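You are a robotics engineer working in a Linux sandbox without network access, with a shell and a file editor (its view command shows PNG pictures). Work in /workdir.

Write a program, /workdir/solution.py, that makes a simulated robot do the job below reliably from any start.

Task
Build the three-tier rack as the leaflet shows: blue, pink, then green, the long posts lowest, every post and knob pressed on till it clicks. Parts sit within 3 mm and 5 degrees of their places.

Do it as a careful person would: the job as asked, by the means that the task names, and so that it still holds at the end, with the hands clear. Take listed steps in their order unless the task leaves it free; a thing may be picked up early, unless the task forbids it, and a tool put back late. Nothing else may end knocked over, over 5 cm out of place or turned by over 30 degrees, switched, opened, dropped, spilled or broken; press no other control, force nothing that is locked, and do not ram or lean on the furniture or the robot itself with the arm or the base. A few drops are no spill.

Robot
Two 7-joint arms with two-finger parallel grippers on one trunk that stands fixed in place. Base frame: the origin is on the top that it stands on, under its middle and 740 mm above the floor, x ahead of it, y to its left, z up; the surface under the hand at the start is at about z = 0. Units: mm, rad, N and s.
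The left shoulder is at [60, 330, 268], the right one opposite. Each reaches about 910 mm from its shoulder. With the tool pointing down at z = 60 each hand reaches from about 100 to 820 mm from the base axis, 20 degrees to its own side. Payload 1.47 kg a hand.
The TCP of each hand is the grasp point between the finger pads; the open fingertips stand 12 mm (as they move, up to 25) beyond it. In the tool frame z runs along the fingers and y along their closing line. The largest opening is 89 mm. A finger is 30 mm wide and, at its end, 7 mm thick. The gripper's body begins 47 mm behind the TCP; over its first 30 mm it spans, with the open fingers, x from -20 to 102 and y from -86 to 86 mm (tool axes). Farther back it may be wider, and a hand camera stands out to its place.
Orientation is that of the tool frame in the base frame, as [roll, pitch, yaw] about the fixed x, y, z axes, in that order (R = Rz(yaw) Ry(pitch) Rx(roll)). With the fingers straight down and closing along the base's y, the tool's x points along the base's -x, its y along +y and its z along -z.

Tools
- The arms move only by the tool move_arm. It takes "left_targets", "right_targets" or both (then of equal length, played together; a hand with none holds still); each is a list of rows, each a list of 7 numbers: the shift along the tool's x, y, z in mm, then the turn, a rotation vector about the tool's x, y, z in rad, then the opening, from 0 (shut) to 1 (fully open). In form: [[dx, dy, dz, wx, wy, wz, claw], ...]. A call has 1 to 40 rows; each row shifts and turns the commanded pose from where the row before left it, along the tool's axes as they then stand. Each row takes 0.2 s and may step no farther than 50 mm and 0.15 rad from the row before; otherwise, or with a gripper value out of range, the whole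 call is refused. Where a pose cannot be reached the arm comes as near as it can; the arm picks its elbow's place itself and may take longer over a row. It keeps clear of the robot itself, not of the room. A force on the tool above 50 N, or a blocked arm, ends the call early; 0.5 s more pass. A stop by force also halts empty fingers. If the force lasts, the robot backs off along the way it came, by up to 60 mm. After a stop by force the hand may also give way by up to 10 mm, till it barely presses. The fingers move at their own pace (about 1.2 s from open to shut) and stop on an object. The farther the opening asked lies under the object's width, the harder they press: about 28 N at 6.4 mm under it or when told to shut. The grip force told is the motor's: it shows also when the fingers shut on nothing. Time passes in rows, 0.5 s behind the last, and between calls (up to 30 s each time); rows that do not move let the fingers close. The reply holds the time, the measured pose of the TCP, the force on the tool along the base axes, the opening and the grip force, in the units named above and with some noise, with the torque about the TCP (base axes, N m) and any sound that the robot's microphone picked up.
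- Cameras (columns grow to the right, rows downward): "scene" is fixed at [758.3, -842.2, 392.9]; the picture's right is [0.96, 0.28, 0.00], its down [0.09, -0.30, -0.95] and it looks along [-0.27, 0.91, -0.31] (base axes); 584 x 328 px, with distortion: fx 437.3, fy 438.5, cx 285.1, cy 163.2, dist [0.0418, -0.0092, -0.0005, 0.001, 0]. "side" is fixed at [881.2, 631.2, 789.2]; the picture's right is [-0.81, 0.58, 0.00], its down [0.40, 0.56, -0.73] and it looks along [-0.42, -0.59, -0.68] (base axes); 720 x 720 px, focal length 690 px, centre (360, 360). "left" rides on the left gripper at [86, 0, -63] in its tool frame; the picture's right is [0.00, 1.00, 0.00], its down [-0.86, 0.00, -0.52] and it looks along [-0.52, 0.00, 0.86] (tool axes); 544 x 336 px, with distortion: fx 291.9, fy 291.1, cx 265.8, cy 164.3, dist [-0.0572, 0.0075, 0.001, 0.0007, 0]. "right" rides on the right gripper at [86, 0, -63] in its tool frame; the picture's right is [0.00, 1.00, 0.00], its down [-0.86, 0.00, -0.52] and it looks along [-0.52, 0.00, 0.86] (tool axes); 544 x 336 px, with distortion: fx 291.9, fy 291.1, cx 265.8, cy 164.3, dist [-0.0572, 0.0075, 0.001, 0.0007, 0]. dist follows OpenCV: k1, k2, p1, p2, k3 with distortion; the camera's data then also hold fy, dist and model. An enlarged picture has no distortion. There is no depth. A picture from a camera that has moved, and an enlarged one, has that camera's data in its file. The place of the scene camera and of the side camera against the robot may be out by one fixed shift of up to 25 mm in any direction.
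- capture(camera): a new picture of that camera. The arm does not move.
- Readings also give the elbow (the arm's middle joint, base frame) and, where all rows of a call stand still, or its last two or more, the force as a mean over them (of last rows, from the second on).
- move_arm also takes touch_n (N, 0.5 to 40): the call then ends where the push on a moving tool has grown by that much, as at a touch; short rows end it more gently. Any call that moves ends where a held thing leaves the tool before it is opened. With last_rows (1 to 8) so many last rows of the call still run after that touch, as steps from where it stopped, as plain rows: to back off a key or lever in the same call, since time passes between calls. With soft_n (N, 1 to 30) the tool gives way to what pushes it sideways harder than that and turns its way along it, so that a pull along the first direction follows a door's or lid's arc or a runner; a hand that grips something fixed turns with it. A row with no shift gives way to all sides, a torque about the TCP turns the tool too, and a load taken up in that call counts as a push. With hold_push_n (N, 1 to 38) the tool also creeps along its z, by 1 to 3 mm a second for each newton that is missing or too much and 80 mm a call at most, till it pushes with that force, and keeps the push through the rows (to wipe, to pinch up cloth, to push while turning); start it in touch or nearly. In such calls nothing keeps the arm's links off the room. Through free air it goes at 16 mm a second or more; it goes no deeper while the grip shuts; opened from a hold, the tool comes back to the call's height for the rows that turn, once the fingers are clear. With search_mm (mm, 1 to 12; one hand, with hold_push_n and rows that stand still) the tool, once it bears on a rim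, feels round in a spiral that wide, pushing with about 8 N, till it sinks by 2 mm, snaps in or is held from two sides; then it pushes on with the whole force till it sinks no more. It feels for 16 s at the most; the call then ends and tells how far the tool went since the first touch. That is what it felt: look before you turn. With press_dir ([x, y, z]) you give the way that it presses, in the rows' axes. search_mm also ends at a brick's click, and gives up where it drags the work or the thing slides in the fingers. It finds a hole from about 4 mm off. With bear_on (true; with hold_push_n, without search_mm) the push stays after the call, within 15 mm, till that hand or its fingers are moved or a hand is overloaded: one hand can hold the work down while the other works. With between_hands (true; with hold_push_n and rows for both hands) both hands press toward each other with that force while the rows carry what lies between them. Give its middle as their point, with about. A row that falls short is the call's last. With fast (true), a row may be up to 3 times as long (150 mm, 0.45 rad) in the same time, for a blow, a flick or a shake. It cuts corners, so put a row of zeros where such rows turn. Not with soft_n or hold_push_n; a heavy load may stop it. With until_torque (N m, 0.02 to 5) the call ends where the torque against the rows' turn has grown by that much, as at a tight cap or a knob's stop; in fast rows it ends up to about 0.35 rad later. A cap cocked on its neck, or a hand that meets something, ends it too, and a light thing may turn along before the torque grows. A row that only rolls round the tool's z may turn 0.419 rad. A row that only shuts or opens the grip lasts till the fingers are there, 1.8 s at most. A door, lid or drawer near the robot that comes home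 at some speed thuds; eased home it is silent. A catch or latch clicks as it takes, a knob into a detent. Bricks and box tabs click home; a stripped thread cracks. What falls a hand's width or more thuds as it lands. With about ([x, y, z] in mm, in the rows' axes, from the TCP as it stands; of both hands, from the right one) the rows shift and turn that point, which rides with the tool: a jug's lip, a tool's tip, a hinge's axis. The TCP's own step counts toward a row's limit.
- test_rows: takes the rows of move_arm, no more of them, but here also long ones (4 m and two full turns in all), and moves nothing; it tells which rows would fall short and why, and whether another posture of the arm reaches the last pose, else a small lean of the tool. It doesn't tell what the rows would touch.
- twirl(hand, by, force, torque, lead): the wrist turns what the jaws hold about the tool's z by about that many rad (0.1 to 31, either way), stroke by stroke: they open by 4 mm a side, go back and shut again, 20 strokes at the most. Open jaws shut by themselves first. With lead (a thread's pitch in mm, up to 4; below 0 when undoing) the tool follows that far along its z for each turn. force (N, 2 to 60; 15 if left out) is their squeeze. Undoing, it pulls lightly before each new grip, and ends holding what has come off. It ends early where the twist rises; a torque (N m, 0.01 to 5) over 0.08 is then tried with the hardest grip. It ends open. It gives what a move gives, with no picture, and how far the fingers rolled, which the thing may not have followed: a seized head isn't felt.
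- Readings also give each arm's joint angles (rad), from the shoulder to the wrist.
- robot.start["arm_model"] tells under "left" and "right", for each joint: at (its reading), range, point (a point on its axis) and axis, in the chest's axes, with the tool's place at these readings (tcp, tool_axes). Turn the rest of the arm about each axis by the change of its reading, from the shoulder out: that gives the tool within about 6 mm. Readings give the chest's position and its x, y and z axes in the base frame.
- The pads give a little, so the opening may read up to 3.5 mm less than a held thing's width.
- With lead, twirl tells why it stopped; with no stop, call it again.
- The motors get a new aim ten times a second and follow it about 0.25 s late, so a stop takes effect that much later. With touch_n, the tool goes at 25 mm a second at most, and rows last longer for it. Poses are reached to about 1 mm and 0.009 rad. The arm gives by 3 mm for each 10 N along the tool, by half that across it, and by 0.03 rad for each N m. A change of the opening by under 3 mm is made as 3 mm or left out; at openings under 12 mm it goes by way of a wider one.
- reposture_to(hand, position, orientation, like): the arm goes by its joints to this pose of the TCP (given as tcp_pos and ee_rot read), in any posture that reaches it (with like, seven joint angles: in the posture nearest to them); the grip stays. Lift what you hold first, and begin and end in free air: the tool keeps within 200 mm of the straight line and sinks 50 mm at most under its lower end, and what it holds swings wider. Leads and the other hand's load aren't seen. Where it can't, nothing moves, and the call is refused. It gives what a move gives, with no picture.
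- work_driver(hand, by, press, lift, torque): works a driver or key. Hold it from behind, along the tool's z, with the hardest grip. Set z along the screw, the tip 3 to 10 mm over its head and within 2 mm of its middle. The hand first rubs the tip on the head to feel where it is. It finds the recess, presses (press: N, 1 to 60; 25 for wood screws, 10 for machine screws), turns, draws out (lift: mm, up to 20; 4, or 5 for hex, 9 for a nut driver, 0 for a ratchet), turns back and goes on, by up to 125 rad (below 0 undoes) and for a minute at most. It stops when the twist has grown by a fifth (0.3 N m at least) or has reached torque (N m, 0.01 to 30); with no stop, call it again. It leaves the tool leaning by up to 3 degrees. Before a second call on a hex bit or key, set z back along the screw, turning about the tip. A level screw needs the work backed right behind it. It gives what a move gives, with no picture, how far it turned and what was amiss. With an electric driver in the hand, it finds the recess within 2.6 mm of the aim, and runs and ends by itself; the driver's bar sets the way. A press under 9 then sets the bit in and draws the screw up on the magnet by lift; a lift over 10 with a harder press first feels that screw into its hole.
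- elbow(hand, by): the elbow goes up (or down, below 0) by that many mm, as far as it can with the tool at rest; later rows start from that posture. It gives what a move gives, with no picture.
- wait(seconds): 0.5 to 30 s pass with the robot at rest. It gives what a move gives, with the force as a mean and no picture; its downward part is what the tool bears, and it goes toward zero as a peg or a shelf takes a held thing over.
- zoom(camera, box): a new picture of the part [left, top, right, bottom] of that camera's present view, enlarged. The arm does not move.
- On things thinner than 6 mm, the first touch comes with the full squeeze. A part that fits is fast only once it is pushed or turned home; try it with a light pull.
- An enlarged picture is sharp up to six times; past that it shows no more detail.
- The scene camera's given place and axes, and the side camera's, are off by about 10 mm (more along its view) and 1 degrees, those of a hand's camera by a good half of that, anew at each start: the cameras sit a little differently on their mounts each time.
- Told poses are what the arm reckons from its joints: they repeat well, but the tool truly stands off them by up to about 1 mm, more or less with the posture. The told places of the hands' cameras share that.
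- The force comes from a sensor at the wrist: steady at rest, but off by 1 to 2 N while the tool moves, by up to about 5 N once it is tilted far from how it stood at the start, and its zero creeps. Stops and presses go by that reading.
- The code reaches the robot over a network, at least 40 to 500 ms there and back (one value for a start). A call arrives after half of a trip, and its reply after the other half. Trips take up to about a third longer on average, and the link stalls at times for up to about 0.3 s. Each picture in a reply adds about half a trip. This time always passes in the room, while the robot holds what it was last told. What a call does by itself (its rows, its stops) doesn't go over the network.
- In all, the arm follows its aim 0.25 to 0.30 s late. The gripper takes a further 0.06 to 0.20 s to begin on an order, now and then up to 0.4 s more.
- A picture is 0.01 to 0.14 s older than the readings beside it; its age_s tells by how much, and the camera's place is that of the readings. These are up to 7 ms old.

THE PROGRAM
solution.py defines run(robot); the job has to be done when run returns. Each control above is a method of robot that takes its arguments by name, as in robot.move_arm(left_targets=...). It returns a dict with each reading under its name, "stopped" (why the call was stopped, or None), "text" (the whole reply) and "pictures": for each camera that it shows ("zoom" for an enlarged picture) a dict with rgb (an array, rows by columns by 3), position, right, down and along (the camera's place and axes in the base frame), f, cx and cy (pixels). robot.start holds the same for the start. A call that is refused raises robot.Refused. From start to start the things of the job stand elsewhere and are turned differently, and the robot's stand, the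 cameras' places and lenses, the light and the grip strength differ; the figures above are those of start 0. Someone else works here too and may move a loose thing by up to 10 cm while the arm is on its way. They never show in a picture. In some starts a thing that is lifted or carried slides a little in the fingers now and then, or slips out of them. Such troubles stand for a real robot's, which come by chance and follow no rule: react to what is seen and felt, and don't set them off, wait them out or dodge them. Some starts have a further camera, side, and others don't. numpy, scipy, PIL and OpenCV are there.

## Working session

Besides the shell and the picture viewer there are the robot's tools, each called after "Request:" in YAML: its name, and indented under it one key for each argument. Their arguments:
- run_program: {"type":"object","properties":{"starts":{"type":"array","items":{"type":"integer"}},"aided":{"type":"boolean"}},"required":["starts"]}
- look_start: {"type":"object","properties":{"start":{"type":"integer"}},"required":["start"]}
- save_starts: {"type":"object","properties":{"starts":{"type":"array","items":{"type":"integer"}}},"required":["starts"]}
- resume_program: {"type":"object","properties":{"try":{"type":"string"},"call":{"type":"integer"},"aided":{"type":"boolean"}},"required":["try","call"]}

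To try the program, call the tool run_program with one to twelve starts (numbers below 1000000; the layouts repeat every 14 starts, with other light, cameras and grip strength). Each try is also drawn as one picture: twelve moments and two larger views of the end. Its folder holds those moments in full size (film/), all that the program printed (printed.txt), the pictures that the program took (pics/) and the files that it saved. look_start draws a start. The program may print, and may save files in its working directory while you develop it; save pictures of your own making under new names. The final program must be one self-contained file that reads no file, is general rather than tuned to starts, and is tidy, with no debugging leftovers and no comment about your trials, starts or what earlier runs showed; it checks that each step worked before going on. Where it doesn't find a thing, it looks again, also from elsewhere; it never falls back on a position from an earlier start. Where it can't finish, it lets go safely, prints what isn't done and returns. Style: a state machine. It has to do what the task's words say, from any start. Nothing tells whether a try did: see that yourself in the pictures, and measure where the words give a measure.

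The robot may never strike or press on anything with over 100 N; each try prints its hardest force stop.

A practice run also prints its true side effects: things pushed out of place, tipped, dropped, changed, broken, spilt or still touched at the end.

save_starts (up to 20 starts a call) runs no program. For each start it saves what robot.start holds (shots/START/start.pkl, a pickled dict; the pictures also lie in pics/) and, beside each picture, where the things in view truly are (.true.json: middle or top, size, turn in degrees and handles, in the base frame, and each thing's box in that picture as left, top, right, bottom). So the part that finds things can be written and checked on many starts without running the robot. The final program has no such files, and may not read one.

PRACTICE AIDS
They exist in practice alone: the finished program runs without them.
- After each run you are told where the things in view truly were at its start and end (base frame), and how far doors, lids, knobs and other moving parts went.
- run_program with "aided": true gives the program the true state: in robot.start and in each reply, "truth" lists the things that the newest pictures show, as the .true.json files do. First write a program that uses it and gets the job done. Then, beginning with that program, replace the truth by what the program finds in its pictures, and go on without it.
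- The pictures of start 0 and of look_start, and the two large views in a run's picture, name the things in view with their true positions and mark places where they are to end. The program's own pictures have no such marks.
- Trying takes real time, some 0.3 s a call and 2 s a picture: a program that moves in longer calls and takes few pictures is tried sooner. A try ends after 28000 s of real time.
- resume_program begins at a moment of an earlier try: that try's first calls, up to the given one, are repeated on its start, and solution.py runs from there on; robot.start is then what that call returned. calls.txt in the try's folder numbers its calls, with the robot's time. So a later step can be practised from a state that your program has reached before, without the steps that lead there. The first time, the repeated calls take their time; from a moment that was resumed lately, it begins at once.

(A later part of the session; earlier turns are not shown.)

Request:
run_program:
  starts: [7,15,23,32]
  aided: true

```text
start 7: the program ran to its end; ended at 302 s after 170 calls; force stops 0; side effects: tiers short0 is still touched; picture: runs/005_start7/film.png
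truly, at the start (base frame, mm): pink rack tier middle [390.0, 325.0, 30.0], turned 90.0 degrees; green rack tier middle [376.0, -254.0, 30.0], turned -5.0 degrees; long post middle [560.0, -105.0, 52.0], turned -90.0 degrees; long post middle [530.0, -165.0, 52.0], turned -90.0 degrees; long post middle [560.0, -225.0, 52.0], turned -90.0 degrees; long post middle [530.0, -285.0, 52.0], turned -90.0 degrees; short post middle [498.0, 319.0, 22.0], turned -156.0 degrees; short post middle [580.0, 155.0, 22.0], turned 116.0 degrees; short post middle [573.0, 278.0, 22.0], turned 81.0 degrees; short post middle [510.0, 181.0, 22.0], turned -51.0 degrees; rack knob middle [539.0, 133.0, 23.0], turned -22.0 degrees; rack knob middle [542.0, 27.0, 23.0], turned -152.0 degrees; rack knob middle [382.0, -83.0, 23.0], turned 92.0 degrees; rack knob middle [575.0, 197.0, 23.0], turned 61.0 degrees; blue rack tier middle [410.0, 45.0, 30.0], turned 90.0 degrees; black kit board middle [460.0, 45.0, 11.0], turned 90.0 degrees
truly, at the end (base frame, mm): pink rack tier middle [373.0, -48.0, 61.0], turned 1.0 degrees; green rack tier middle [376.0, -254.0, 30.0], turned -5.0 degrees; long post middle [375.0, 114.0, 83.0], turned -102.0 degrees; long post middle [441.0, 55.0, 25.0], turned -82.0 degrees; long post middle [346.0, 18.0, 22.0], turned -124.0 degrees; long post middle [424.0, -128.0, 22.0], turned -157.0 degrees; short post middle [430.0, 312.0, 139.0], turned 75.0 degrees; short post middle [578.0, 154.0, 22.0], turned -154.0 degrees; short post middle [572.0, 279.0, 22.0], turned 171.0 degrees; short post middle [510.0, 181.0, 22.0], turned -141.0 degrees; rack knob middle [539.0, 133.0, 23.0], turned -22.0 degrees; rack knob middle [542.0, 27.0, 23.0], turned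 -152.0 degrees; rack knob middle [382.0, -83.0, 23.0], turned 92.0 degrees; rack knob middle [575.0, 197.0, 23.0], turned 61.0 degrees; blue rack tier middle [438.0, 41.0, 30.0], turned 98.0 degrees; black kit board middle [460.0, 45.0, 11.0], turned 90.0 degrees
6  2.26 -0.09  0.69  0.49] {}
 ->[521.8 327.2  39. ] t 274.4 left [521.7, 326.3, 39.6] [-3.14, 0.002, 0.417] F [0.0, -0.3, 0.0] T [0.05, 0.0, 0.01] w 30.8 0.0 q [-0.29  0.31  0.29  2.27 -0.16  0.58  0.54] {}
grip t 275.9 left [521.9, 326.4, 39.9] [-3.14, 0.0, 0.417] F [0.1, -0.2, 0.4] T [0.06, 0.01, 0.0] w 18.5 28.2 q [-0.29  0.31  0.29  2.27 -0.16  0.58  0.54] {}
 ->[521.8 327.2 139. ] t 277.4 left [521.5, 327.5, 139.0] [3.14, 0.002, 0.417] F [0.2, -0.1, 0.0] T [0.03, 0.01, -0.01] w 18.5 28.2 q [-0.31  0.09  0.32  2.21 -0.04  0.85  0.45] {}
 ->[430. 311. 140.] t 279.9 left [430.2, 311.8, 138.9] [3.14, 0.0, 0.005] F [-0.1, -0.1, -0.1] T [0.03, -0.02, 0.0] w 18.5 27.8 q [-0.27 -0.21  0.32  2.53  0.09  0.81 -0.02] {}
 ->[430.  341.1 134.7] t 284.5 left [429.9, 340.6, 135.3] [3.138, 0.782, 1.562] F [-1.2, -0.5, 0.3] T [0.13, -0.1, 0.19] w 18.5 28.5 q [-0.48  0.05  0.06  2.37  0.75  1.22  0.7 ] {}
 ->[430.  341.1 134.7] t 286.1 left [429.8, 340.6, 134.1] [3.14, 0.782, 1.571] F [-1.0, -0.6, 0.5] T [0.16, -0.08, 0.18] w 18.5 27.8 q [-0.48  0.05  0.06  2.37  0.76  1.21  0.7 ] {}
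 ->[480   0 330] t 288.6 right [480.1, 0.6, 330.1] [3.136, 0.0, 0.0] F [0.5, 0.4, 0.0] T [-0.06, 0.07, 0.0] w 35.7 0.1 q [ 0.3   0.22  0.44  1.5  -0.1   1.45  0.73] {}
 ->[430.  261.5 189.5] t 291.4 right [430.0, 262.5, 191.2] [-2.351, -0.002, 0.002] F [0.8, -0.2, 0.1] T [-0.01, 0.09, 0.1] w 35.7 0.0 q [0.36 0.6  0.71 1.78 0.44 0.27 0.46] {}
 ->[430.  261.5 189.5] t 292.8 right [429.6, 260.9, 189.3] [-2.351, -0.002, 0.002] F [0.6, 0.1, 0.0] T [-0.03, 0.07, 0.07] w 35.7 0.1 q [0.35 0.6  0.72 1.79 0.44 0.27 0.46] {}
 ->[430.  296.9 154.1] t 296.0 right [430.1, 296.7, 154.4] [-2.356, 0.005, -0.006] F [0.7, 0.0, -0.3] T [0.03, 0.08, 0.08] w 35.7 0.1 q [0.49 0.73 0.62 1.66 0.39 0.23 0.51] {}
grip t 297.6 right [430.0, 296.4, 154.0] [-2.365, 0.002, -0.008] F [1.0, -0.6, -0.1] T [-0.18, 0.0, 0.16] w 18.9 28.1 q [0.5  0.72 0.61 1.66 0.38 0.24 0.52] {}
grip t 299.8 left [430.3, 340.4, 134.6] [-3.135, 0.785, 1.576] F [-1.4, -0.3, 0.7] T [0.14, -0.12, 0.22] w 35.7 0.1 q [-0.48  0.06  0.06  2.37  0.75  1.22  0.7 ] {}
 t 301.0 left [429.9, 376.2, 169.4] [-3.135, 0.786, 1.578] F [-1.4, -0.9, 0.6] T [0.19, -0.12, 0.21] w 35.7 0.1 q [-0.52  0.04  0.01  2.28  0.68  1.35  0.72] {}
TRUTH [([430.0, 312.0, 139.0], 75.0, 45, [110.0, 168.0]), ([578.0, 154.0, 22.0], -154.0, 90, [10.0, 33.0]), ([572.0, 279.0, 22.0], 171.0, 90, [11.0, 32.0]), ([510.0, 181.0, 22.0], -141.0, 90, [11.0, 32.0])]
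real 568.852854013443

start 15: the program ran to its end; ended at 268 s after 163 calls; force stops 0; side effects: tiers short1 is still touched; picture: runs/005_start15/film.png
truly, at the start (base frame, mm): pink rack tier middle [390.0, 225.0, 30.0], turned 90.0 degrees; green rack tier middle [342.0, -392.0, 30.0], turned 32.0 degrees; long post middle [560.0, -205.0, 52.0], turned -90.0 degrees; long post middle [530.0, -265.0, 52.0], turned -90.0 degrees; long post middle [560.0, -325.0, 52.0], turned -90.0 degrees; long post middle [530.0, -385.0, 52.0], turned -90.0 degrees; short post middle [597.0, 201.0, 22.0], turned -46.0 degrees; short post middle [512.0, 279.0, 22.0], turned 118.0 degrees; short post middle [571.0, 144.0, 22.0], turned -119.0 degrees; short post middle [439.0, 87.0, 22.0], turned -24.0 degrees; rack knob middle [518.0, -167.0, 23.0], turned 22.0 degrees; rack knob middle [593.0, -48.0, 23.0], turned -160.0 degrees; rack knob middle [531.0, -73.0, 23.0], turned 26.0 degrees; rack knob middle [518.0, 101.0, 23.0], turned 85.0 degrees; blue rack tier middle [410.0, -55.0, 30.0], turned 90.0 degrees; black kit board middle [460.0, -55.0, 11.0], turned 90.0 degrees
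truly, at the end (base frame, mm): pink rack tier middle [414.0, -57.0, 126.0], turned 90.0 degrees; green rack tier middle [342.0, -392.0, 30.0], turned 32.0 degrees; long post middle [356.0, 34.0, 78.0], turned -89.0 degrees; long post middle [470.0, 35.0, 78.0], turned -89.0 degrees; long post middle [357.0, -150.0, 78.0], turned -88.0 degrees; long post middle [471.0, -149.0, 78.0], turned -89.0 degrees; short post middle [596.0, 199.0, 22.0], turned -136.0 degrees; short post middle [430.0, 194.0, 140.0], turned 70.0 degrees; short post middle [570.0, 145.0, 22.0], turned 151.0 degrees; short post middle [439.0, 86.0, 22.0], turned -114.0 degrees; rack knob middle [518.0, -167.0, 23.0], turned 22.0 degrees; rack knob middle [593.0, -48.0, 23.0], turned -160.0 degrees; rack knob middle [531.0, -73.0, 23.0], turned 26.0 degrees; rack knob middle [518.0, 101.0, 23.0], turned 85.0 degrees; blue rack tier middle [414.0, -57.0, 30.0], turned 90.0 degrees; black kit board middle [460.0, -55.0, 11.0], turned 90.0 degrees
stopped in row 2 (left hand)': "the force on the tool changed by as much as was asked; the commanded pose now lies on the row's line, as far along as the tool got"}
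grip t 243.8 left [521.7, 255.4, 46.0] [3.138, 0.0, -1.081] F [-0.1, 0.4, 2.1] T [0.05, -0.09, -0.01] w 18.4 27.6 q [-0.06  0.3   0.21  2.25 -0.11  0.6  -0.84] {}
 ->[521.7 255.9 139. ] t 245.2 left [521.1, 256.8, 138.8] [3.142, -0.004, -1.08] F [-0.2, 0.3, 0.2] T [-0.03, -0.04, 0.01] w 18.4 28.0 q [-0.08  0.11  0.24  2.19 -0.03  0.84 -0.9 ] {}
 ->[430. 195. 140.] t 247.8 left [430.1, 194.0, 139.5] [-3.138, 0.0, -0.005] F [0.0, -0.2, -0.2] T [0.02, -0.01, 0.01] w 18.4 27.8 q [ 0.02 -0.13  0.33  2.45  0.05  0.82  0.3 ] {}
 ->[430.  225.1 134.7] t 251.5 left [429.8, 225.9, 134.5] [3.136, 0.787, 1.572] F [-0.3, 0.2, 0.2] T [0.01, -0.08, 0.05] w 18.4 27.6 q [-0.18 -0.04  0.07  2.5   0.96  1.04  0.81] {}
 ->[430.  225.1 134.7] t 252.9 left [430.6, 225.2, 134.4] [-3.135, 0.791, 1.571] F [-0.1, 0.3, 0.1] T [-0.02, -0.06, 0.03] w 18.4 27.7 q [-0.18 -0.03  0.07  2.49  0.95  1.05  0.81] {}
 ->[480   0 330] t 255.4 right [479.4, 0.4, 329.6] [3.138, 0.0, -0.001] F [0.2, 0.1, -0.5] T [-0.03, 0.03, 0.01] w 35.6 0.1 q [ 0.59  0.2   0.09  1.5  -0.02  1.44  0.68] {}
 ->[430.  145.5 189.5] t 257.8 right [430.5, 146.2, 190.5] [-2.358, -0.002, 0.0] F [-1.0, -1.0, -0.7] T [0.18, -0.12, -0.08] w 35.6 0.1 q [ 0.52  0.24  0.32  2.06  1.11  0.49 -0.12] {}
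 ->[430.  145.5 189.5] t 259.1 right [430.2, 144.6, 189.5] [-2.349, 0.001, 0.0] F [-1.2, -1.7, -0.5] T [0.23, -0.14, -0.1] w 35.6 0.1 q [ 0.51  0.24  0.32  2.07  1.13  0.5  -0.13] {}
 ->[430.  180.9 154.1] t 262.2 right [429.9, 180.7, 153.8] [-2.358, -0.002, 0.0] F [-1.1, -0.9, -0.4] T [0.14, -0.15, -0.1] w 35.6 0.0 q [ 0.6   0.39  0.3   1.98  1.17  0.41 -0.17] {}
grip t 264.0 right [430.8, 177.8, 151.2] [-2.365, 0.0, -0.003] F [-0.6, -4.9, -0.4] T [0.11, -0.13, 0.01] w 18.8 28.0 q [ 0.6   0.39  0.3   1.98  1.16  0.41 -0.16] {}
grip t 266.2 left [431.3, 226.8, 136.0] [-3.14, 0.791, 1.569] F [-0.5, 0.3, 0.5] T [0.01, -0.1, 0.07] w 35.6 0.1 q [-0.18 -0.04  0.07  2.49  0.95  1.06  0.81] {}
 t 267.4 left [429.4, 260.3, 170.0] [-3.14, 0.791, 1.569] F [-0.5, 0.2, 0.0] T [-0.02, -0.1, 0.06] w 35.6 0.1 q [-0.24 -0.1   0.01  2.45  0.85  1.18  0.85] {}
TRUTH [([596.0, 199.0, 22.0], -136.0, 90, [10.0, 33.0]), ([430.0, 194.0, 140.0], 70.0, 45, [110.0, 169.0]), ([570.0, 145.0, 22.0], 151.0, 90, [11.0, 32.0]), ([439.0, 86.0, 22.0], -114.0, 90, [11.0, 32.0])]
real 598.8169872760773

start 23: the program ran to its end; ended at 278 s after 161 calls; force stops 0; side effects: tiers short2 is still touched; picture: runs/005_start23/film.png
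truly, at the start (base frame, mm): pink rack tier middle [315.0, 380.0, 30.0], turned 163.0 degrees; green rack tier middle [361.0, -269.0, 30.0], turned 87.0 degrees; long post middle [560.0, -105.0, 52.0], turned -90.0 degrees; long post middle [530.0, -165.0, 52.0], turned -90.0 degrees; long post middle [560.0, -225.0, 52.0], turned -90.0 degrees; long post middle [530.0, -285.0, 52.0], turned -90.0 degrees; short post middle [470.0, 183.0, 22.0], turned 147.0 degrees; short post middle [379.0, 213.0, 22.0], turned -177.0 degrees; short post middle [535.0, 338.0, 22.0], turned -143.0 degrees; short post middle [447.0, 231.0, 22.0], turned -35.0 degrees; rack knob middle [418.0, -107.0, 23.0], turned 77.0 degrees; rack knob middle [505.0, -120.0, 23.0], turned 168.0 degrees; rack knob middle [579.0, 132.0, 23.0], turned 179.0 degrees; rack knob middle [543.0, -29.0, 23.0], turned 145.0 degrees; blue rack tier middle [410.0, 45.0, 30.0], turned 90.0 degrees; black kit board middle [460.0, 45.0, 11.0], turned 90.0 degrees
truly, at the end (base frame, mm): pink rack tier middle [412.0, 46.0, 126.0], turned -91.0 degrees; green rack tier middle [361.0, -269.0, 30.0], turned 87.0 degrees; long post middle [471.0, 136.0, 78.0], turned -90.0 degrees; long post middle [353.0, -45.0, 78.0], turned -91.0 degrees; long post middle [467.0, -48.0, 78.0], turned -90.0 degrees; short post middle [470.0, 182.0, 21.0], turned -124.0 degrees; short post middle [379.0, 211.0, 21.0], turned -87.0 degrees; short post middle [431.0, 298.0, 141.0], turned 107.0 degrees; short post middle [446.0, 230.0, 22.0], turned -125.0 degrees; rack knob middle [418.0, -107.0, 23.0], turned 77.0 degrees; rack knob middle [505.0, -120.0, 23.0], turned 168.0 degrees; rack knob middle [579.0, 132.0, 23.0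], turned 179.0 degrees; rack knob middle [543.0, -29.0, 23.0], turned 145.0 degrees; blue rack tier middle [412.0, 45.0, 30.0], turned 89.0 degrees; black kit board middle [460.0, 45.0, 11.0], turned 90.0 degrees; three-tier rack leaflet middle [166.0, 4.0, 133.0], turned 91.0 degrees
.37 -0.71  2.11  0.34  0.77  0.36] {}
 ->[555. 353.  39.] t 249.7 left [555.3, 353.0, 38.4] [3.14, 0.0, 0.646] F [-0.1, 0.2, 0.1] T [0.0, -0.02, 0.01] w 30.8 0.1 q [ 0.57  0.47 -0.63  2.12  0.45  0.67  0.28] {}
grip t 251.3 left [555.3, 352.9, 38.6] [3.138, 0.0, 0.646] F [-0.2, 0.1, 0.0] T [-0.01, -0.03, 0.01] w 18.4 27.8 q [ 0.57  0.47 -0.63  2.12  0.45  0.67  0.28] {}
 ->[555. 353. 139.] t 252.7 left [554.7, 352.5, 139.1] [3.14, 0.0, 0.644] F [-0.4, 0.2, 0.3] T [-0.02, -0.08, 0.01] w 18.4 27.7 q [ 0.66  0.26 -0.74  2.07  0.22  0.89  0.44] {}
 ->[430. 297. 140.] t 254.8 left [430.2, 297.0, 139.9] [-3.14, -0.002, 0.0] F [-0.1, 0.3, -0.3] T [-0.02, 0.0, 0.01] w 18.4 27.2 q [ 0.81 -0.26 -0.72  2.52 -0.24  0.83  0.28] {}
 ->[430.  327.1 134.7] t 258.6 left [429.6, 326.8, 134.7] [-3.14, 0.787, 1.573] F [-0.6, 0.7, -0.1] T [-0.08, -0.07, 0.06] w 18.4 27.9 q [ 0.6   0.07 -1.    2.39  0.82  1.24  0.67] {}
 ->[430.  327.1 134.7] t 260.1 left [430.5, 327.4, 134.6] [-3.139, 0.785, 1.573] F [-0.7, 0.4, -0.1] T [-0.04, -0.08, 0.07] w 18.4 27.9 q [ 0.6   0.08 -1.    2.38  0.83  1.25  0.67] {}
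 ->[480   0 330] t 263.5 right [480.6, -0.6, 330.3] [-3.138, 0.0, -0.002] F [0.0, 0.1, 0.2] T [-0.02, 0.01, 0.02] w 35.6 0.1 q [ 0.35  0.21  0.36  1.51 -0.07  1.44  0.72] {}
 ->[430.  247.5 189.5] t 267.1 right [429.2, 248.0, 188.7] [-2.358, 0.0, 0.002] F [0.0, 0.2, 0.1] T [-0.04, -0.01, 0.02] w 35.6 0.1 q [0.37 0.55 0.67 1.82 0.56 0.29 0.36] {}
 ->[430.  247.5 189.5] t 268.5 right [429.9, 247.4, 188.6] [-2.358, 0.0, 0.0] F [-0.2, 0.2, 0.0] T [-0.03, -0.02, 0.0] w 35.6 0.1 q [0.36 0.55 0.67 1.82 0.56 0.29 0.36] {}
 ->[430.  282.9 154.1] t 271.6 right [430.4, 282.3, 154.7] [-2.358, 0.0, 0.0] F [0.0, -0.2, -0.1] T [0.02, 0.0, 0.01] w 35.6 0.1 q [0.48 0.68 0.6  1.71 0.5  0.24 0.4 ] {}
grip t 273.4 right [429.9, 282.7, 154.3] [-2.358, 0.0, 0.0] F [0.0, -0.5, 0.1] T [0.16, -0.02, 0.13] w 18.8 27.6 q [0.49 0.68 0.6  1.71 0.5  0.24 0.4 ] {}
grip t 275.6 left [430.5, 327.5, 134.7] [-3.14, 0.787, 1.573] F [-0.7, 0.3, -0.2] T [-0.05, -0.07, 0.06] w 35.6 0.1 q [ 0.6   0.08 -1.    2.38  0.83  1.25  0.67] {}
 t 276.8 left [430.9, 362.7, 170.5] [3.141, 0.785, 1.571] F [-0.3, 0.5, -0.2] T [-0.07, -0.04, 0.02] w 35.6 0.0 q [ 0.55  0.03 -1.03  2.3   0.72  1.35  0.72] {}
TRUTH [([470.0, 182.0, 21.0], -124.0, 90, [10.0, 33.0]), ([379.0, 211.0, 21.0], -87.0, 90, [10.0, 33.0]), ([431.0, 298.0, 141.0], 107.0, 45, [112.0, 170.0]), ([446.0, 230.0, 22.0], -125.0, 90, [11.0, 32.0])]
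real 606.9917316436768

start 32: the program ran to its end; ended at 284 s after 160 calls; force stops 0; side effects: none; picture: runs/005_start32/film.png
truly, at the start (base frame, mm): pink rack tier middle [390.0, 275.0, 30.0], turned 90.0 degrees; green rack tier middle [348.0, -353.0, 30.0], turned 76.0 degrees; long post middle [560.0, -155.0, 52.0], turned -90.0 degrees; long post middle [530.0, -215.0, 52.0], turned -90.0 degrees; long post middle [560.0, -275.0, 52.0], turned -90.0 degrees; long post middle [530.0, -335.0, 52.0], turned -90.0 degrees; short post middle [533.0, 136.0, 22.0], turned -127.0 degrees; short post middle [437.0, 134.0, 22.0], turned -161.0 degrees; short post middle [516.0, 91.0, 22.0], turned -26.0 degrees; short post middle [570.0, 312.0, 22.0], turned -66.0 degrees; rack knob middle [550.0, -113.0, 23.0], turned 99.0 degrees; rack knob middle [408.0, -154.0, 23.0], turned -85.0 degrees; rack knob middle [496.0, -186.0, 23.0], turned 164.0 degrees; rack knob middle [513.0, 282.0, 23.0], turned -178.0 degrees; blue rack tier middle [410.0, -5.0, 30.0], turned 90.0 degrees; black kit board middle [460.0, -5.0, 11.0], turned 90.0 degrees
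truly, at the end (base frame, mm): pink rack tier middle [413.0, -4.0, 126.0], turned 90.0 degrees; green rack tier middle [348.0, -353.0, 30.0], turned 76.0 degrees; long post middle [356.0, 87.0, 78.0], turned -90.0 degrees; long post middle [470.0, 87.0, 78.0], turned -89.0 degrees; long post middle [356.0, -97.0, 78.0], turned -98.0 degrees; long post middle [470.0, -97.0, 78.0], turned -89.0 degrees; short post middle [532.0, 137.0, 22.0], turned 144.0 degrees; short post middle [437.0, 136.0, 22.0], turned 109.0 degrees; short post middle [516.0, 90.0, 22.0], turned -115.0 degrees; short post middle [596.0, 236.0, 22.0], turned -157.0 degrees; rack knob middle [550.0, -113.0, 23.0], turned 99.0 degrees; rack knob middle [408.0, -154.0, 23.0], turned -85.0 degrees; rack knob middle [496.0, -186.0, 23.0], turned 164.0 degrees; rack knob middle [513.0, 282.0, 23.0], turned -178.0 degrees; blue rack tier middle [413.0, -5.0, 30.0], turned 90.0 degrees; black kit board middle [460.0, -5.0, 11.0], turned 90.0 degrees
1] {}
 ->[559.8 333.8  39. ] t 255.7 left [559.9, 333.4, 38.6] [-3.141, -0.002, -1.154] F [-0.1, 0.0, -0.7] T [0.0, 0.0, 0.0] w 30.8 0.1 q [-0.13  0.4   0.12  2.12 -0.08  0.62 -1.11] {}
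grip t 257.4 left [559.8, 333.4, 38.5] [-3.141, -0.002, -1.154] F [-0.1, -0.1, -0.6] T [0.01, 0.0, -0.01] w 0.0 22.6 q [-0.13  0.4   0.12  2.12 -0.08  0.62 -1.11] {}
 ->[559.8 333.8 139. ] t 258.9 left [558.9, 333.8, 139.1] [-3.141, -0.002, -1.154] F [-0.5, 0.3, -1.2] T [-0.04, -0.05, -0.01] w 0.0 23.0 q [-0.14  0.2   0.14  2.06 -0.03  0.88 -1.14] {}
 ->[430. 248. 140.] t 262.0 left [430.5, 248.2, 139.1] [-3.14, -0.005, 0.005] F [-0.1, 0.0, -0.6] T [0.01, 0.0, -0.01] w 0.0 22.4 q [-0.02 -0.18  0.23  2.51  0.05  0.81  0.18] {}
 ->[430.  278.1 134.7] t 265.8 left [430.7, 277.8, 136.0] [3.135, -0.787, -1.564] F [-2.8, -1.8, 0.3] T [0.21, -0.27, 0.31] w 0.0 22.8 q [ 0.22 -0.01 -0.47  2.45  0.85  1.13 -2.38] {}
 ->[430.  278.1 134.7] t 267.3 left [429.8, 277.4, 134.7] [-3.138, -0.782, -1.579] F [-3.2, -1.7, 0.4] T [0.2, -0.31, 0.35] w 0.0 22.2 q [ 0.22 -0.01 -0.47  2.46  0.85  1.12 -2.38] {}
 ->[480   0 330] t 269.9 right [480.0, 0.1, 330.5] [3.138, 0.002, -0.002] F [0.2, -0.3, 0.0] T [0.06, 0.04, 0.0] w 35.6 0.0 q [ 0.42  0.2   0.28  1.5  -0.06  1.44  0.71] {}
 ->[430.  198.5 189.5] t 272.6 right [429.9, 198.7, 189.4] [-2.355, -0.005, 0.007] F [0.1, -0.5, 0.3] T [0.04, 0.03, 0.01] w 35.6 0.1 q [0.35 0.4  0.61 1.95 0.87 0.35 0.08] {}
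 ->[430.  198.5 189.5] t 274.0 right [429.9, 198.7, 189.5] [-2.351, 0.007, -0.002] F [0.1, -0.5, 0.7] T [-0.02, 0.02, 0.02] w 35.6 0.1 q [0.35 0.4  0.61 1.95 0.87 0.36 0.09] {}
 ->[430.  233.9 154.1] t 277.2 right [429.6, 233.7, 154.8] [-2.358, 0.002, -0.003] F [0.1, -0.4, 0.3] T [0.03, 0.01, 0.01] w 35.6 0.1 q [0.45 0.55 0.57 1.86 0.82 0.27 0.13] {}
grip t 278.9 right [429.9, 233.6, 154.2] [-2.354, -0.005, -0.003] F [0.1, -0.6, 0.4] T [0.04, 0.0, 0.01] w 0.0 22.6 q [0.44 0.55 0.58 1.86 0.82 0.26 0.11] {}
grip t 281.7 left [429.8, 278.0, 134.6] [-3.138, -0.782, -1.579] F [-3.1, -1.7, 0.4] T [0.21, -0.3, 0.33] w 36.0 0.1 q [ 0.22 -0.01 -0.47  2.46  0.85  1.12 -2.38] {}
 t 283.0 left [429.9, 313.6, 168.9] [3.138, -0.785, -1.571] F [-2.5, -1.8, 0.2] T [0.2, -0.24, 0.28] w 36.0 0.1 q [ 0.16 -0.06 -0.52  2.39  0.74  1.24 -2.34] {}
TRUTH [([532.0, 137.0, 22.0], 144.0, 90, [10.0, 33.0]), ([437.0, 136.0, 22.0], 109.0, 90, [10.0, 33.0]), ([516.0, 90.0, 22.0], -115.0, 90, [11.0, 32.0]), ([596.0, 236.0, 22.0], -157.0, 90, [10.0, 33.0])]
real 580.9510254859924
```

```bash
cd /workdir; f(){ grep 'TRUTH\|^press\|^search\|^touch\|heard' $1 | sed -e 's/ q \[[^]]*\]//' -e 's/ T \[[^]]*\]//' -e 's/the force on the tool changed.*/TOUCH/' -e 's/\] \[[^]]*\] F/] F/' -e "s/'stopped': 'stopped in row . (.* hand): it sank[^']*'//" | cut -c1-190; }; f runs/005_start7/printed.txt | head -16; echo ======; f runs/005_start15/printed.txt | head -60
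```

```text
TRUTH [([354.0, 137.0, 91.0], -89.0, 1, [51.0, 131.0]), ([530.0, -165.0, 52.0], -90.0, 0, [12.0, 92.0]), ([560.0, -225.0, 52.0], -90.0, 0, [12.0, 92.0]), ([530.0, -285.0, 52.0], -90.0, 0, [1
touch ->[353. 137. 104.] t 49.7 right [353.3, 136.8, 115.9] F [0.1, 0.0, -0.2] w 18.9 28.0 {'stopped': "stopped in row 4 (right hand): TOUCH
search t 67.7 right [359.3, 136.0, 106.6] F [1.3, 4.7, 7.2] w 18.9 27.7 {'the right tool went since the first touch': [5.8, -1.6, -0.5]}
TRUTH [([358.0, 137.0, 79.0], -91.0, 0, [39.0, 119.0]), ([467.0, 137.0, 92.0], -90.0, 0, [52.0, 132.0]), ([560.0, -225.0, 52.0], -90.0, 0, [12.0, 92.0]), ([530.0, -285.0, 52.0], -90.0, 0, [1
touch ->[467. 137. 104.] t 89.8 right [466.4, 137.0, 103.9] F [-0.5, 0.1, -0.2] w 18.9 28.1 {}
press12 t 91.6 right [468.2, 138.9, 102.0] F [-1.9, -2.7, 12.0] w 18.9 28.0 {}
press18 t 93.4 right [468.4, 139.0, 102.0] F [-3.7, -4.9, 17.8] w 18.9 28.1 {}
press24 t 95.2 right [469.4, 139.4, 102.0] F [-4.6, -6.4, 23.4] w 18.9 27.6 {}
press30 t 96.9 right [470.6, 140.1, 101.6] F [-5.1, -7.9, 29.6] w 18.9 28.1 {}
press38 t 98.7 right [473.6, 140.8, 96.0] F [-2.0, -6.8, 32.0] w 19.2 27.6 {}
TRUTH [([358.0, 138.0, 79.0], -91.0, 0, [39.0, 119.0]), ([424.0, 130.0, 25.0], -77.0, 90, [13.0, 36.0]), ([354.0, -48.0, 92.0], -90.0, 1, [52.0, 132.0]), ([530.0, -285.0, 52.0], -90.0, 0, [1
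touch ->[353. -47. 104.] t 121.0 right [352.7, -46.7, 103.8] F [-0.2, -0.2, 0.2] w 18.9 27.9 {}
press12 t 122.9 right [352.7, -46.3, 79.4] F [-1.2, -0.6, 3.1] w 18.9 27.7 {}
press18 t 124.7 right [353.6, -45.6, 79.3] F [-4.4, -4.5, 16.8] w 18.9 28.3 {}
press24 t 126.4 right [354.1, -45.4, 79.1] F [-6.1, -6.4, 23.9] w 18.9 28.1 {}
press30 t 128.2 right [355.5, -44.7, 79.0] F [-6.5, -6.9, 29.1] w 18.9 28.0 {}
======
TRUTH [([353.0, 37.0, 91.0], -90.0, 1, [51.0, 131.0]), ([530.0, -265.0, 52.0], -90.0, 0, [12.0, 92.0]), ([560.0, -325.0, 52.0], -90.0, 0, [12.0, 92.0]), ([530.0, -385.0, 52.0], -90.0, 0, [12
touch ->[353.  37. 104.] t 45.4 right [353.5, 37.1, 107.2] F [0.1, 0.5, -0.3] w 18.8 28.2 {'stopped': "stopped in row 8 (right hand): TOUCH
press12 t 47.2 right [354.2, 37.4, 106.1] F [-2.0, -3.9, 11.3] w 18.8 28.4 {'heard': 'snap'}
TRUTH [([354.0, 37.0, 78.0], -90.0, 0, [38.0, 118.0]), ([467.0, 38.0, 92.0], -90.0, 1, [52.0, 132.0]), ([560.0, -325.0, 52.0], -90.0, 0, [12.0, 92.0]), ([530.0, -385.0, 52.0], -90.0, 0, [12.
touch ->[467.  37. 104.] t 69.1 right [467.1, 37.3, 107.1] F [0.2, 0.3, 0.7] w 18.8 28.2 {'stopped': "stopped in row 8 (right hand): TOUCH
press12 t 70.8 right [467.6, 37.6, 105.8] F [-2.3, -2.8, 10.9] w 18.8 28.5 {'heard': 'snap'}
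TRUTH [([354.0, 38.0, 78.0], -90.0, 0, [38.0, 118.0]), ([468.0, 38.0, 78.0], -90.0, 0, [38.0, 118.0]), ([354.0, -148.0, 92.0], -90.0, 1, [52.0, 132.0]), ([530.0, -385.0, 52.0], -90.0, 0, [12
touch ->[ 353. -147.  104.] t 92.5 right [352.4, -146.6, 106.3] F [-0.2, 0.2, 0.6] w 18.8 27.8 {'stopped': "stopped in row 8 (right hand): TOUCH
press12 t 94.2 right [353.1, -146.4, 106.1] F [-3.1, -2.7, 11.4] w 18.8 28.4 {}
press18 t 96.0 right [354.0, -146.3, 106.0] F [-5.3, -4.1, 17.6] w 18.8 28.2 {}
press24 t 97.8 right [353.8, -146.5, 104.2] F [-8.0, -6.5, 22.5] w 18.8 27.8 {'heard': 'snap'}
TRUTH [([354.0, 38.0, 78.0], -89.0, 0, [38.0, 118.0]), ([468.0, 38.0, 78.0], -90.0, 0, [38.0, 118.0]), ([354.0, -146.0, 78.0], -89.0, 0, [38.0, 118.0]), ([467.0, -147.0, 92.0], -90.0, 1, [52
touch ->[ 467. -147.  104.] t 119.5 right [466.5, -147.1, 106.7] F [0.0, 0.4, 0.5] w 18.8 28.3 {'stopped': "stopped in row 8 (right hand): TOUCH
press12 t 121.2 right [467.5, -146.7, 106.6] F [-3.8, -2.9, 12.0] w 18.8 27.9 {}
press18 t 123.0 right [468.3, -146.6, 106.3] F [-4.2, -3.5, 16.6] w 18.8 28.3 {}
press24 t 124.7 right [469.7, -147.1, 105.6] F [-6.3, -4.4, 24.0] w 18.8 27.7 {'heard': 'snap'}
TRUTH [([412.0, -55.0, 30.0], 91.0, 0, [12.0, 48.0])]
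TRUTH [([390.0, 225.0, 30.0], 90.0, 0, [12.0, 48.0])]
TRUTH [([390.0, 226.0, 160.0], 90.0, 0, [142.0, 179.0])]
TRUTH [([413.0, -46.0, 157.0], 91.0, 2, [134.0, 180.0])]
touch ->[469. -54. 137.] t 152.8 left [469.4, -52.2, 150.4] F [-0.2, 0.2, 0.1] w 2.8 25.5 {'stopped': "stopped in row 14 (left hand): TOUCH
search t 161.1 left [470.8, -55.7, 139.0] F [-0.7, 0.4, 0.5] w 2.8 25.5 {, 'the left tool went since the first touch': [1.3, -2.8, -10.6], 'stopped in row 5 (left hand)': 'it sank and bears 
TRUTH [([413.0, -55.0, 129.0], 90.0, 3, [108.0, 150.0])]
TRUTH [([412.0, -55.0, 126.0], 90.0, 0, [108.0, 144.0])]
touch ->[353.4  36.  165. ] t 176.2 left [354.1, 35.8, 168.3] F [-0.3, 0.1, 0.2] w 0.0 22.8 {'stopped': "stopped in row 11 (left hand): TOUCH
press12 t 177.9 left [354.2, 35.8, 168.1] F [-4.0, 2.5, 12.0] w 0.0 22.1 {}
press18 t 179.7 left [354.2, 35.8, 168.1] F [-6.5, 4.7, 18.1] w 0.0 22.3 {}
press24 t 181.5 left [354.2, 35.7, 168.1] F [-9.1, 7.0, 24.4] w 0.0 22.3 {}
press30 t 183.2 left [354.3, 35.7, 168.1] F [-11.7, 9.4, 30.8] w 0.0 22.4 {}
press38 t 184.9 left [354.3, 35.6, 168.1] F [-14.1, 11.9, 37.1] w 0.0 22.0 {}
TRUTH [([412.0, -55.0, 126.0], 90.0, 0, [108.0, 144.0])]
touch ->[467.4  38.  165. ] t 191.8 left [468.4, 37.1, 168.1] F [0.0, -0.2, 0.0] w 0.0 22.9 {'stopped': "stopped in row 11 (left hand): TOUCH
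press12 t 193.6 left [469.3, 37.5, 167.8] F [-2.4, 2.8, 12.9] w 0.0 21.7 {}
press18 t 195.3 left [470.7, 37.3, 167.9] F [-2.9, 3.8, 18.7] w 0.0 22.2 {}
press24 t 197.1 left [472.4, 37.2, 168.1] F [-3.1, 6.0, 25.0] w 0.0 21.6 {}
press30 t 198.8 left [474.0, 37.2, 168.2] F [-3.5, 7.7, 30.5] w 0.0 21.6 {}
press38 t 200.6 left [475.2, 36.9, 168.1] F [-3.5, 8.5, 37.8] w 0.0 22.1 {}
TRUTH [([412.0, -56.0, 126.0], 91.0, 0, [108.0, 144.0])]
touch ->[ 356.6 -148.   165. ] t 207.6 left [356.8, -148.0, 167.8] F [-0.6, 0.4, 2.5] w 0.0 23.2 {}
press12 t 209.3 left [356.9, -149.5, 167.9] F [-2.6, 2.8, 12.4] w 0.0 22.4 {}
press18 t 211.0 left [356.9, -150.8, 168.0] F [-4.1, 3.2, 17.8] w 0.0 22.2 {}
press24 t 212.8 left [357.1, -151.5, 167.8] F [-5.4, 3.8, 24.7] w 0.0 21.4 {}
press30 t 214.6 left [357.1, -153.4, 167.8] F [-5.6, 3.9, 30.0] w 0.0 21.6 {}
press38 t 216.3 left [357.1, -155.7, 168.2] F [-7.1, 3.8, 37.6] w 0.0 21.7 {}
TRUTH [([413.0, -56.0, 126.0], 90.0, 0, [108.0, 144.0])]
touch ->[ 470.6 -146.   165. ] t 222.7 left [470.5, -146.6, 167.5] F [-0.4, -0.2, 2.8] w 0.0 22.8 {}
press12 t 224.5 left [471.1, -147.6, 167.9] F [-2.4, 2.7, 12.1] w 0.0 22.2 {}
press18 t 226.2 left [471.9, -148.4, 167.7] F [-2.5, 2.7, 17.9] w 0.0 22.1 {}
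press24 t 228.0 left [472.6, -150.0, 167.6] F [-2.5, 2.9, 23.5] w 0.0 22.1 {}
press30 t 229.8 left [473.9, -151.3, 167.8] F [-2.6, 3.1, 30.2] w 0.0 22.2 {}
press38 t 231.5 left [475.6, -152.5, 167.8] F [-2.4, 3.1, 38.2] w 0.0 21.9 {}
TRUTH [([414.0, -57.0, 126.0], 90.0, 0, [108.0, 145.0])]
TRUTH [([596.0, 199.0, 22.0], -136.0, 90, [10.0, 33.0]), ([510.0, 278.0, 21.0], -152.0, 90, [10.0, 33.0]), ([570.0, 145.0, 22.0], 151.0, 90, [11.0, 32.0]), ([439.0, 86.0, 22.0], -114.0, 90, 
TRUTH [([596.0, 199.0, 22.0], -136.0, 90, [10.0, 33.0]), ([430.0, 194.0, 140.0], 70.0, 45, [110.0, 169.0]), ([570.0, 145.0, 22.0], 151.0, 90, [11.0, 32.0]), ([439.0, 86.0, 22.0], -114.0, 90,
```

View /workdir/runs/005_start7/film.png

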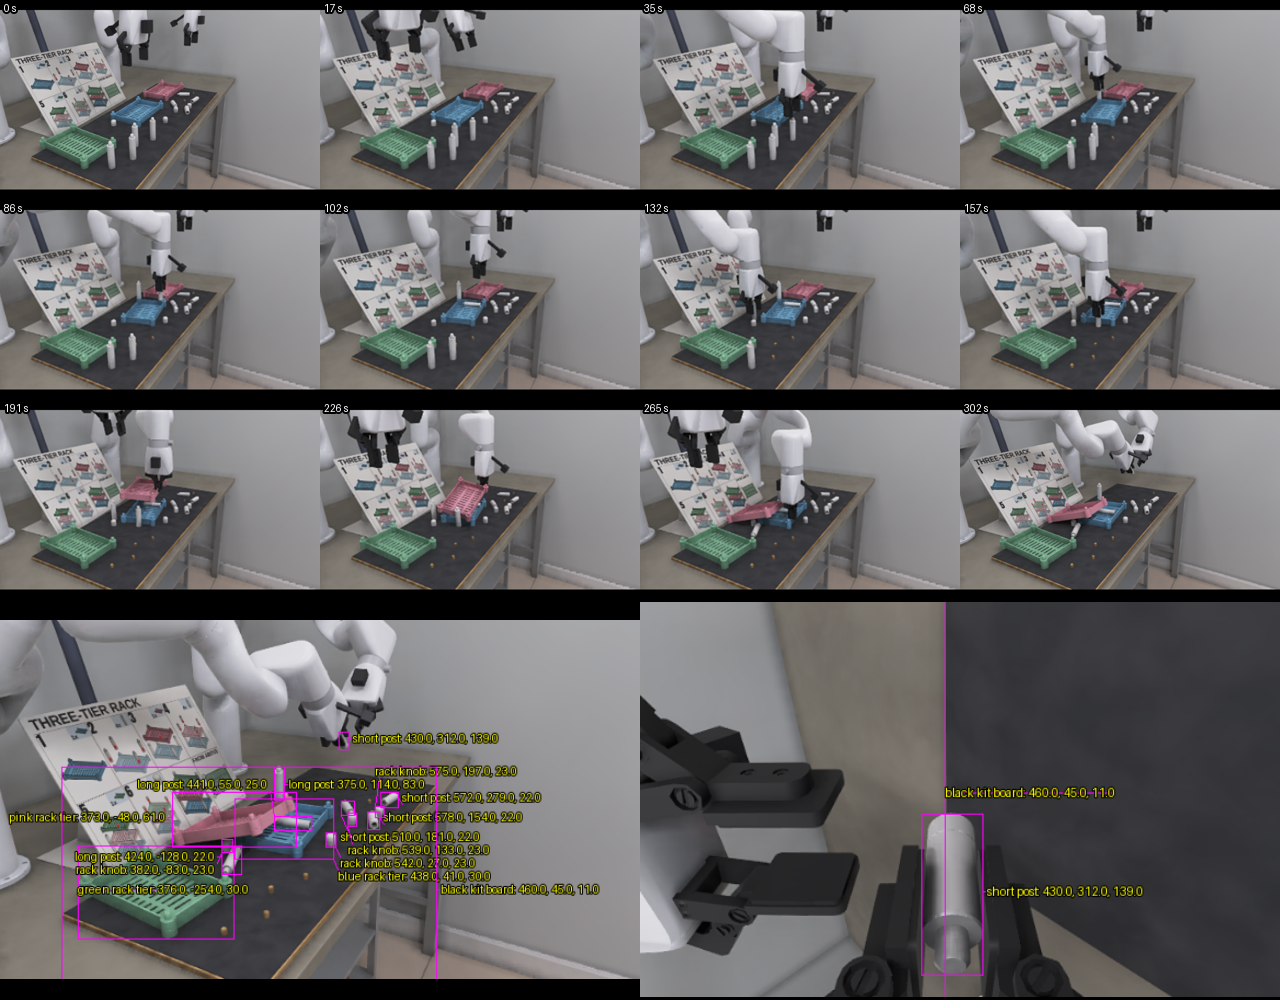

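```bash
cd /workdir; g(){ sed -e 's/ q \[[^]]*\]//' -e 's/the force on the tool changed.*/TOUCH/'  -e "s/'stopped': 'stopped in row . (.* hand): it sank[^']*'//" -e "s/'stopped in row.*//"| cut -c1-230; }; for s in 15 23 32; do echo == $s; grep -c heard runs/005_start$s/printed.txt; grep heard runs/005_start$s/printed.txt | g | cut -c1-20; grep -A9 -m1 ' w 2\.[0-9] \| w 3\.[0-9] ' runs/005_start$s/printed.txt | g; done; grep -A1 -m1 'press38.*left' runs/005_start15/printed.txt | g; grep 'TRUTH\|^touch\|^search' runs/005_start23/printed.txt | head -9 | g | cut -c1-220;  grep '^touch\|^search' runs/005_start32/printed.txt | head -5 | g | cut -c1-150
```

```text
== 15
4
press12 t 47.2 right
press12 t 70.8 right
press24 t 97.8 right
press24 t 124.7 righ
grip t 138.3 left [446.4, 224.6, 43.0] [3.14, 0.002, 1.569] F [-0.5, 0.1, 0.5] T [-0.18, -0.01, 0.0] w 2.8 25.5 {}
 ->[447. 225. 173.] t 139.9 left [447.1, 225.0, 172.7] [3.138, 0.002, 1.569] F [-0.1, 0.0, -1.4] T [-0.01, -0.1, -0.01] w 2.8 25.1 {}
TRUTH [([390.0, 226.0, 160.0], 90.0, 0, [142.0, 179.0])]
 ->[469. -54. 173.] t 142.8 left [471.4, -45.4, 169.9] [-3.135, 0.009, 1.588] F [-2.2, 14.2, -1.8] T [-0.71, -0.16, -0.2] w 3.2 25.3 {}
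 ->[469. -54. 153.] t 143.8 left [470.8, -45.9, 169.7] [-3.134, 0.014, 1.588] F [-2.2, 13.5, -1.7] T [-0.73, -0.17, -0.18] w 3.2 25.5 {'left hand out of reach, approached as far as the arm can': 'row 1 (row 1: the arm would meet t
 ->[469. -54. 153.] t 144.8 left [470.8, -45.9, 169.7] [-3.134, 0.014, 1.588] F [-2.1, 13.4, -1.6] T [-0.72, -0.17, -0.16] w 3.2 25.0 {'left hand out of reach, approached as far as the arm can': 'row 1 (row 1: the arm would meet t
TRUTH [([413.0, -46.0, 157.0], 91.0, 2, [134.0, 180.0])]
 ->[ 412.  -225.2  368.1] t 148.6 right [410.7, -214.4, 369.1] [-3.14, 0.225, -1.551] F [-0.4, -0.3, -0.5] T [0.06, -0.07, 0.0] w 39.6 0.1 {}
touch ->[469. -54. 137.] t 152.8 left [469.4, -52.2, 150.4] [-3.138, -0.005, 1.587] F [-0.2, 0.2, 0.1] T [0.08, -0.1, -0.01] w 2.8 25.5 {'stopped': "stopped in row 14 (left hand): TOUCH
search t 161.1 left [470.8, -55.7, 139.0] [-3.086, 0.002, 1.576] F [-0.7, 0.4, 0.5] T [-0.01, -0.13, 0.01] w 2.8 25.5 {, 'the left tool went since the first touch': [1.3, -2.8, -10.6], 
== 23
4
press18 t 53.7 right
press24 t 81.0 right
search t 108.9 right
search t 136.5 right
grip t 149.1 left [298.5, 325.7, 42.5] [3.141, -0.005, -0.297] F [0.1, -0.3, 0.3] T [0.03, 0.01, -0.01] w 2.8 24.9 {}
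 ->[298.3 325.5 173. ] t 150.7 left [297.8, 325.1, 173.7] [3.136, 0.0, -0.297] F [-0.2, 0.9, -1.0] T [-0.18, -0.02, 0.0] w 2.8 25.5 {}
TRUTH [([315.0, 379.0, 161.0], 163.0, 1, [142.0, 180.0])]
 ->[467.  46. 173.] t 154.9 left [461.1, 48.7, 168.4] [3.114, 0.012, 1.519] F [-13.8, 9.0, -0.6] T [-0.84, -1.29, -0.54] w 2.8 25.6 {}
 ->[467.  46. 153.] t 155.9 left [461.9, 47.6, 167.2] [3.114, 0.012, 1.526] F [-15.1, 9.5, 2.0] T [-1.04, -1.4, -0.63] w 2.8 25.4 {'left hand out of reach, approached as far as the arm can': 'row 1 (row 1: the arm would meet the o
 ->[467.  46. 153.] t 156.9 left [462.1, 47.6, 167.2] [3.114, 0.012, 1.526] F [-15.0, 9.5, 2.0] T [-1.04, -1.39, -0.63] w 2.8 25.3 {'left hand out of reach, approached as far as the arm can': 'row 1 (row 1: the arm would meet the 
TRUTH [([405.0, 50.0, 153.0], -93.0, 2, [131.0, 175.0])]
 ->[ 410.  -123.2  368.1] t 160.7 right [400.1, -114.6, 368.0] [-3.121, 0.23, -1.524] F [0.0, 0.0, 0.1] T [-0.01, 0.0, 0.02] w 39.6 0.0 {}
touch ->[467.  46. 137.] t 165.4 left [467.1, 45.0, 138.7] [-3.14, -0.004, 1.548] F [-0.6, 0.6, 1.6] T [0.05, -0.04, 0.01] w 2.8 24.7 {}
TRUTH [([410.0, 46.0, 126.0], -91.0, 0, [108.0, 144.0])]
== 32
4
press18 t 52.8 right
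press18 t 80.6 right
search t 109.0 right
search t 134.9 right
grip t 149.5 left [446.6, 275.3, 43.1] [3.142, -0.002, 1.569] F [0.2, 0.4, 0.1] T [-0.04, 0.02, 0.0] w 2.8 25.3 {}
 ->[447. 275. 173.] t 151.1 left [446.7, 275.2, 172.9] [3.14, -0.003, 1.571] F [0.3, 0.2, -1.2] T [-0.03, -0.02, 0.0] w 2.8 25.5 {}
TRUTH [([390.0, 275.0, 160.0], 90.0, 0, [141.0, 178.0])]
 ->[468.  -2. 173.] t 154.3 left [471.1, 7.4, 170.5] [-3.138, 0.035, 1.581] F [-1.9, 18.3, -1.6] T [-1.29, -0.08, -0.15] w 3.2 25.3 {}
 ->[468.  -2. 153.] t 155.3 left [471.1, 6.8, 170.6] [-3.14, 0.038, 1.581] F [-2.0, 18.3, -1.0] T [-1.35, -0.14, -0.15] w 3.2 25.1 {'left hand out of reach, approached as far as the arm can': 'row 1 (row 1: the arm would meet the 
 ->[468.  -2. 153.] t 156.4 left [471.1, 6.8, 170.6] [-3.14, 0.038, 1.581] F [-1.8, 18.1, -1.1] T [-1.32, -0.11, -0.14] w 3.2 25.7 {'left hand out of reach, approached as far as the arm can': 'row 1 (row 1: the arm would meet the 
TRUTH [([414.0, 5.0, 157.0], 90.0, 2, [135.0, 180.0])]
 ->[ 411.  -172.2  368.1] t 160.5 right [409.4, -159.6, 370.3] [3.135, 0.225, -1.552] F [0.0, 0.0, 0.2] T [-0.01, 0.0, 0.0] w 39.6 0.0 {}
touch ->[468.  -2. 137.] t 166.2 left [468.2, -2.3, 138.9] [-3.142, -0.002, 1.574] F [-0.2, 0.5, -0.2] T [0.11, 0.04, -0.09] w 3.2 25.5 {'stopped': "stopped in row 18 (left hand): TOUCH
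TRUTH [([411.0, -3.0, 126.0], 90.0, 0, [108.0, 144.0])]
press38 t 184.9 left [354.3, 35.6, 168.1] [3.138, 0.0, 0.0] F [-14.1, 11.9, 37.1] T [0.3, 0.25, 0.01] w 0.0 22.0 {}
 t 185.9 left [354.0, 36.1, 174.1] [3.138, 0.006, 0.0] F [-0.4, -0.1, 0.0] T [0.01, -0.07, 0.0] w 0.0 23.0 {}
TRUTH [([353.0, 138.0, 91.0], -89.0, 1, [51.0, 132.0]), ([530.0, -165.0, 52.0], -90.0, 0, [12.0, 92.0]), ([560.0, -225.0, 52.0], -90.0, 0, [12.0, 92.0]), ([530.0, -285.0, 52.0], -90.0, 0, [12.0, 92.0])]
touch ->[353. 137. 104.] t 50.1 right [353.1, 137.3, 107.4] [3.14, -0.007, 0.002] F [-0.4, -0.2, 0.9] T [0.0, -0.04, 0.01] w 18.8 27.9 {'stopped': "stopped in row 8 (right hand): TOUCH
TRUTH [([354.0, 138.0, 78.0], -90.0, 0, [38.0, 118.0]), ([468.0, 137.0, 91.0], -90.0, 0, [51.0, 131.0]), ([560.0, -225.0, 52.0], -90.0, 0, [12.0, 92.0]), ([530.0, -285.0, 52.0], -90.0, 0, [12.0, 92.0])]
touch ->[467. 137. 104.] t 75.6 right [467.1, 137.1, 107.3] [-3.14, -0.002, -0.005] F [-0.6, 0.1, 0.6] T [-0.02, -0.02, 0.01] w 18.8 28.0 {'stopped': "stopped in row 8 (right hand): TOUCH
TRUTH [([356.0, 140.0, 78.0], -90.0, 0, [38.0, 118.0]), ([470.0, 139.0, 78.0], -90.0, 0, [38.0, 118.0]), ([354.0, -48.0, 91.0], -90.0, 1, [51.0, 132.0]), ([530.0, -285.0, 52.0], -90.0, 0, [12.0, 92.0])]
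touch ->[353. -47. 104.] t 102.4 right [353.0, -46.8, 116.2] [-3.142, 0.011, -0.002] F [-0.3, 0.1, 0.6] T [-0.03, -0.02, 0.01] w 18.8 27.5 {'stopped': "stopped in row 5 (right hand): TOUCH
search t 108.9 right [351.4, -44.3, 105.7] [3.136, 0.012, 0.0] F [-1.9, -1.1, 2.3] T [-0.02, -0.06, 0.0] w 18.8 27.6 {, 'the right tool went since the first touch': [-2.6, 1.7, -10.3], 'heard': 'snap', 
TRUTH [([355.0, 139.0, 78.0], -90.0, 0, [38.0, 118.0]), ([469.0, 137.0, 78.0], -90.0, 0, [38.0, 118.0]), ([352.0, -45.0, 78.0], -90.0, 0, [38.0, 118.0]), ([468.0, -47.0, 92.0], -90.0, 0, [52.0, 132.0])]
touch ->[467. -47. 104.] t 129.6 right [467.6, -46.9, 115.5] [3.142, 0.003, 0.0] F [-0.1, -0.1, 0.7] T [-0.04, -0.01, 0.01] w 18.8 28.3 {'stopped': "stopped in row 5 (right hand): TOUCH
touch ->[353.  87. 104.] t 49.1 right [353.1, 87.3, 107.6] [3.138, -0.003, -0.002] F [0.0, -0.1, 1.3] T [0.02, 0.05, 0.0] w 18.8 27.2 {'stopped': "sto
touch ->[467.  87. 104.] t 76.9 right [467.4, 87.7, 108.4] [3.14, 0.002, 0.0] F [0.2, -0.2, 1.0] T [0.01, 0.06, 0.0] w 18.8 28.2 {'stopped': "stopped 
touch ->[353. -97. 104.] t 102.3 right [354.0, -96.9, 115.4] [-3.138, 0.003, 0.0] F [0.1, 0.0, 0.2] T [-0.01, 0.02, -0.01] w 18.8 27.9 {'stopped': "st
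search t 109.0 right [354.8, -94.5, 105.3] [3.135, 0.009, 0.001] F [-0.9, -1.2, 1.1] T [0.16, -0.08, 0.04] w 18.8 27.9 {, 'the right tool went since t
touch ->[467. -97. 104.] t 130.0 right [467.0, -97.3, 116.7] [3.14, -0.002, -0.002] F [0.0, -0.1, 0.7] T [-0.01, 0.01, -0.01] w 18.8 27.6 {'stopped': 
```

```bash
cd /workdir; cat > pk.py <<'EOF'
import pickle,sys,numpy as np,cv2
ims=[]
for a in sys.argv[3:]:
    run,tag,*idx=a.split(':'); P=[z for z in pickle.load(open(f'runs/{run}/pics.pkl','rb')) if z['tag']==tag]
    if idx: P=[P[int(i)] for i in idx[0].split(',')]
    for z in P:
        im=np.zeros((336,544,3),'u1'); r=z['rgb']; s=min(336/r.shape[0],544/r.shape[1]); r=cv2.resize(r,None,fx=s,fy=s,interpolation=cv2.INTER_AREA); im[:r.shape[0],:r.shape[1]]=r; ims.append(im)
c=int(sys.argv[2]); ims+=[0*ims[0]]*(-len(ims)%c)
cv2.imwrite(sys.argv[1],np.vstack([np.hstack(ims[i:i+c]) for i in range(0,len(ims),c)])[...,::-1])
EOF
python3 pk.py v/a.png 3 005_start23:survey 005_start15:obs 005_start15:heldtier 005_start15:held 005_start15:hand
```

```text
(no output)
```

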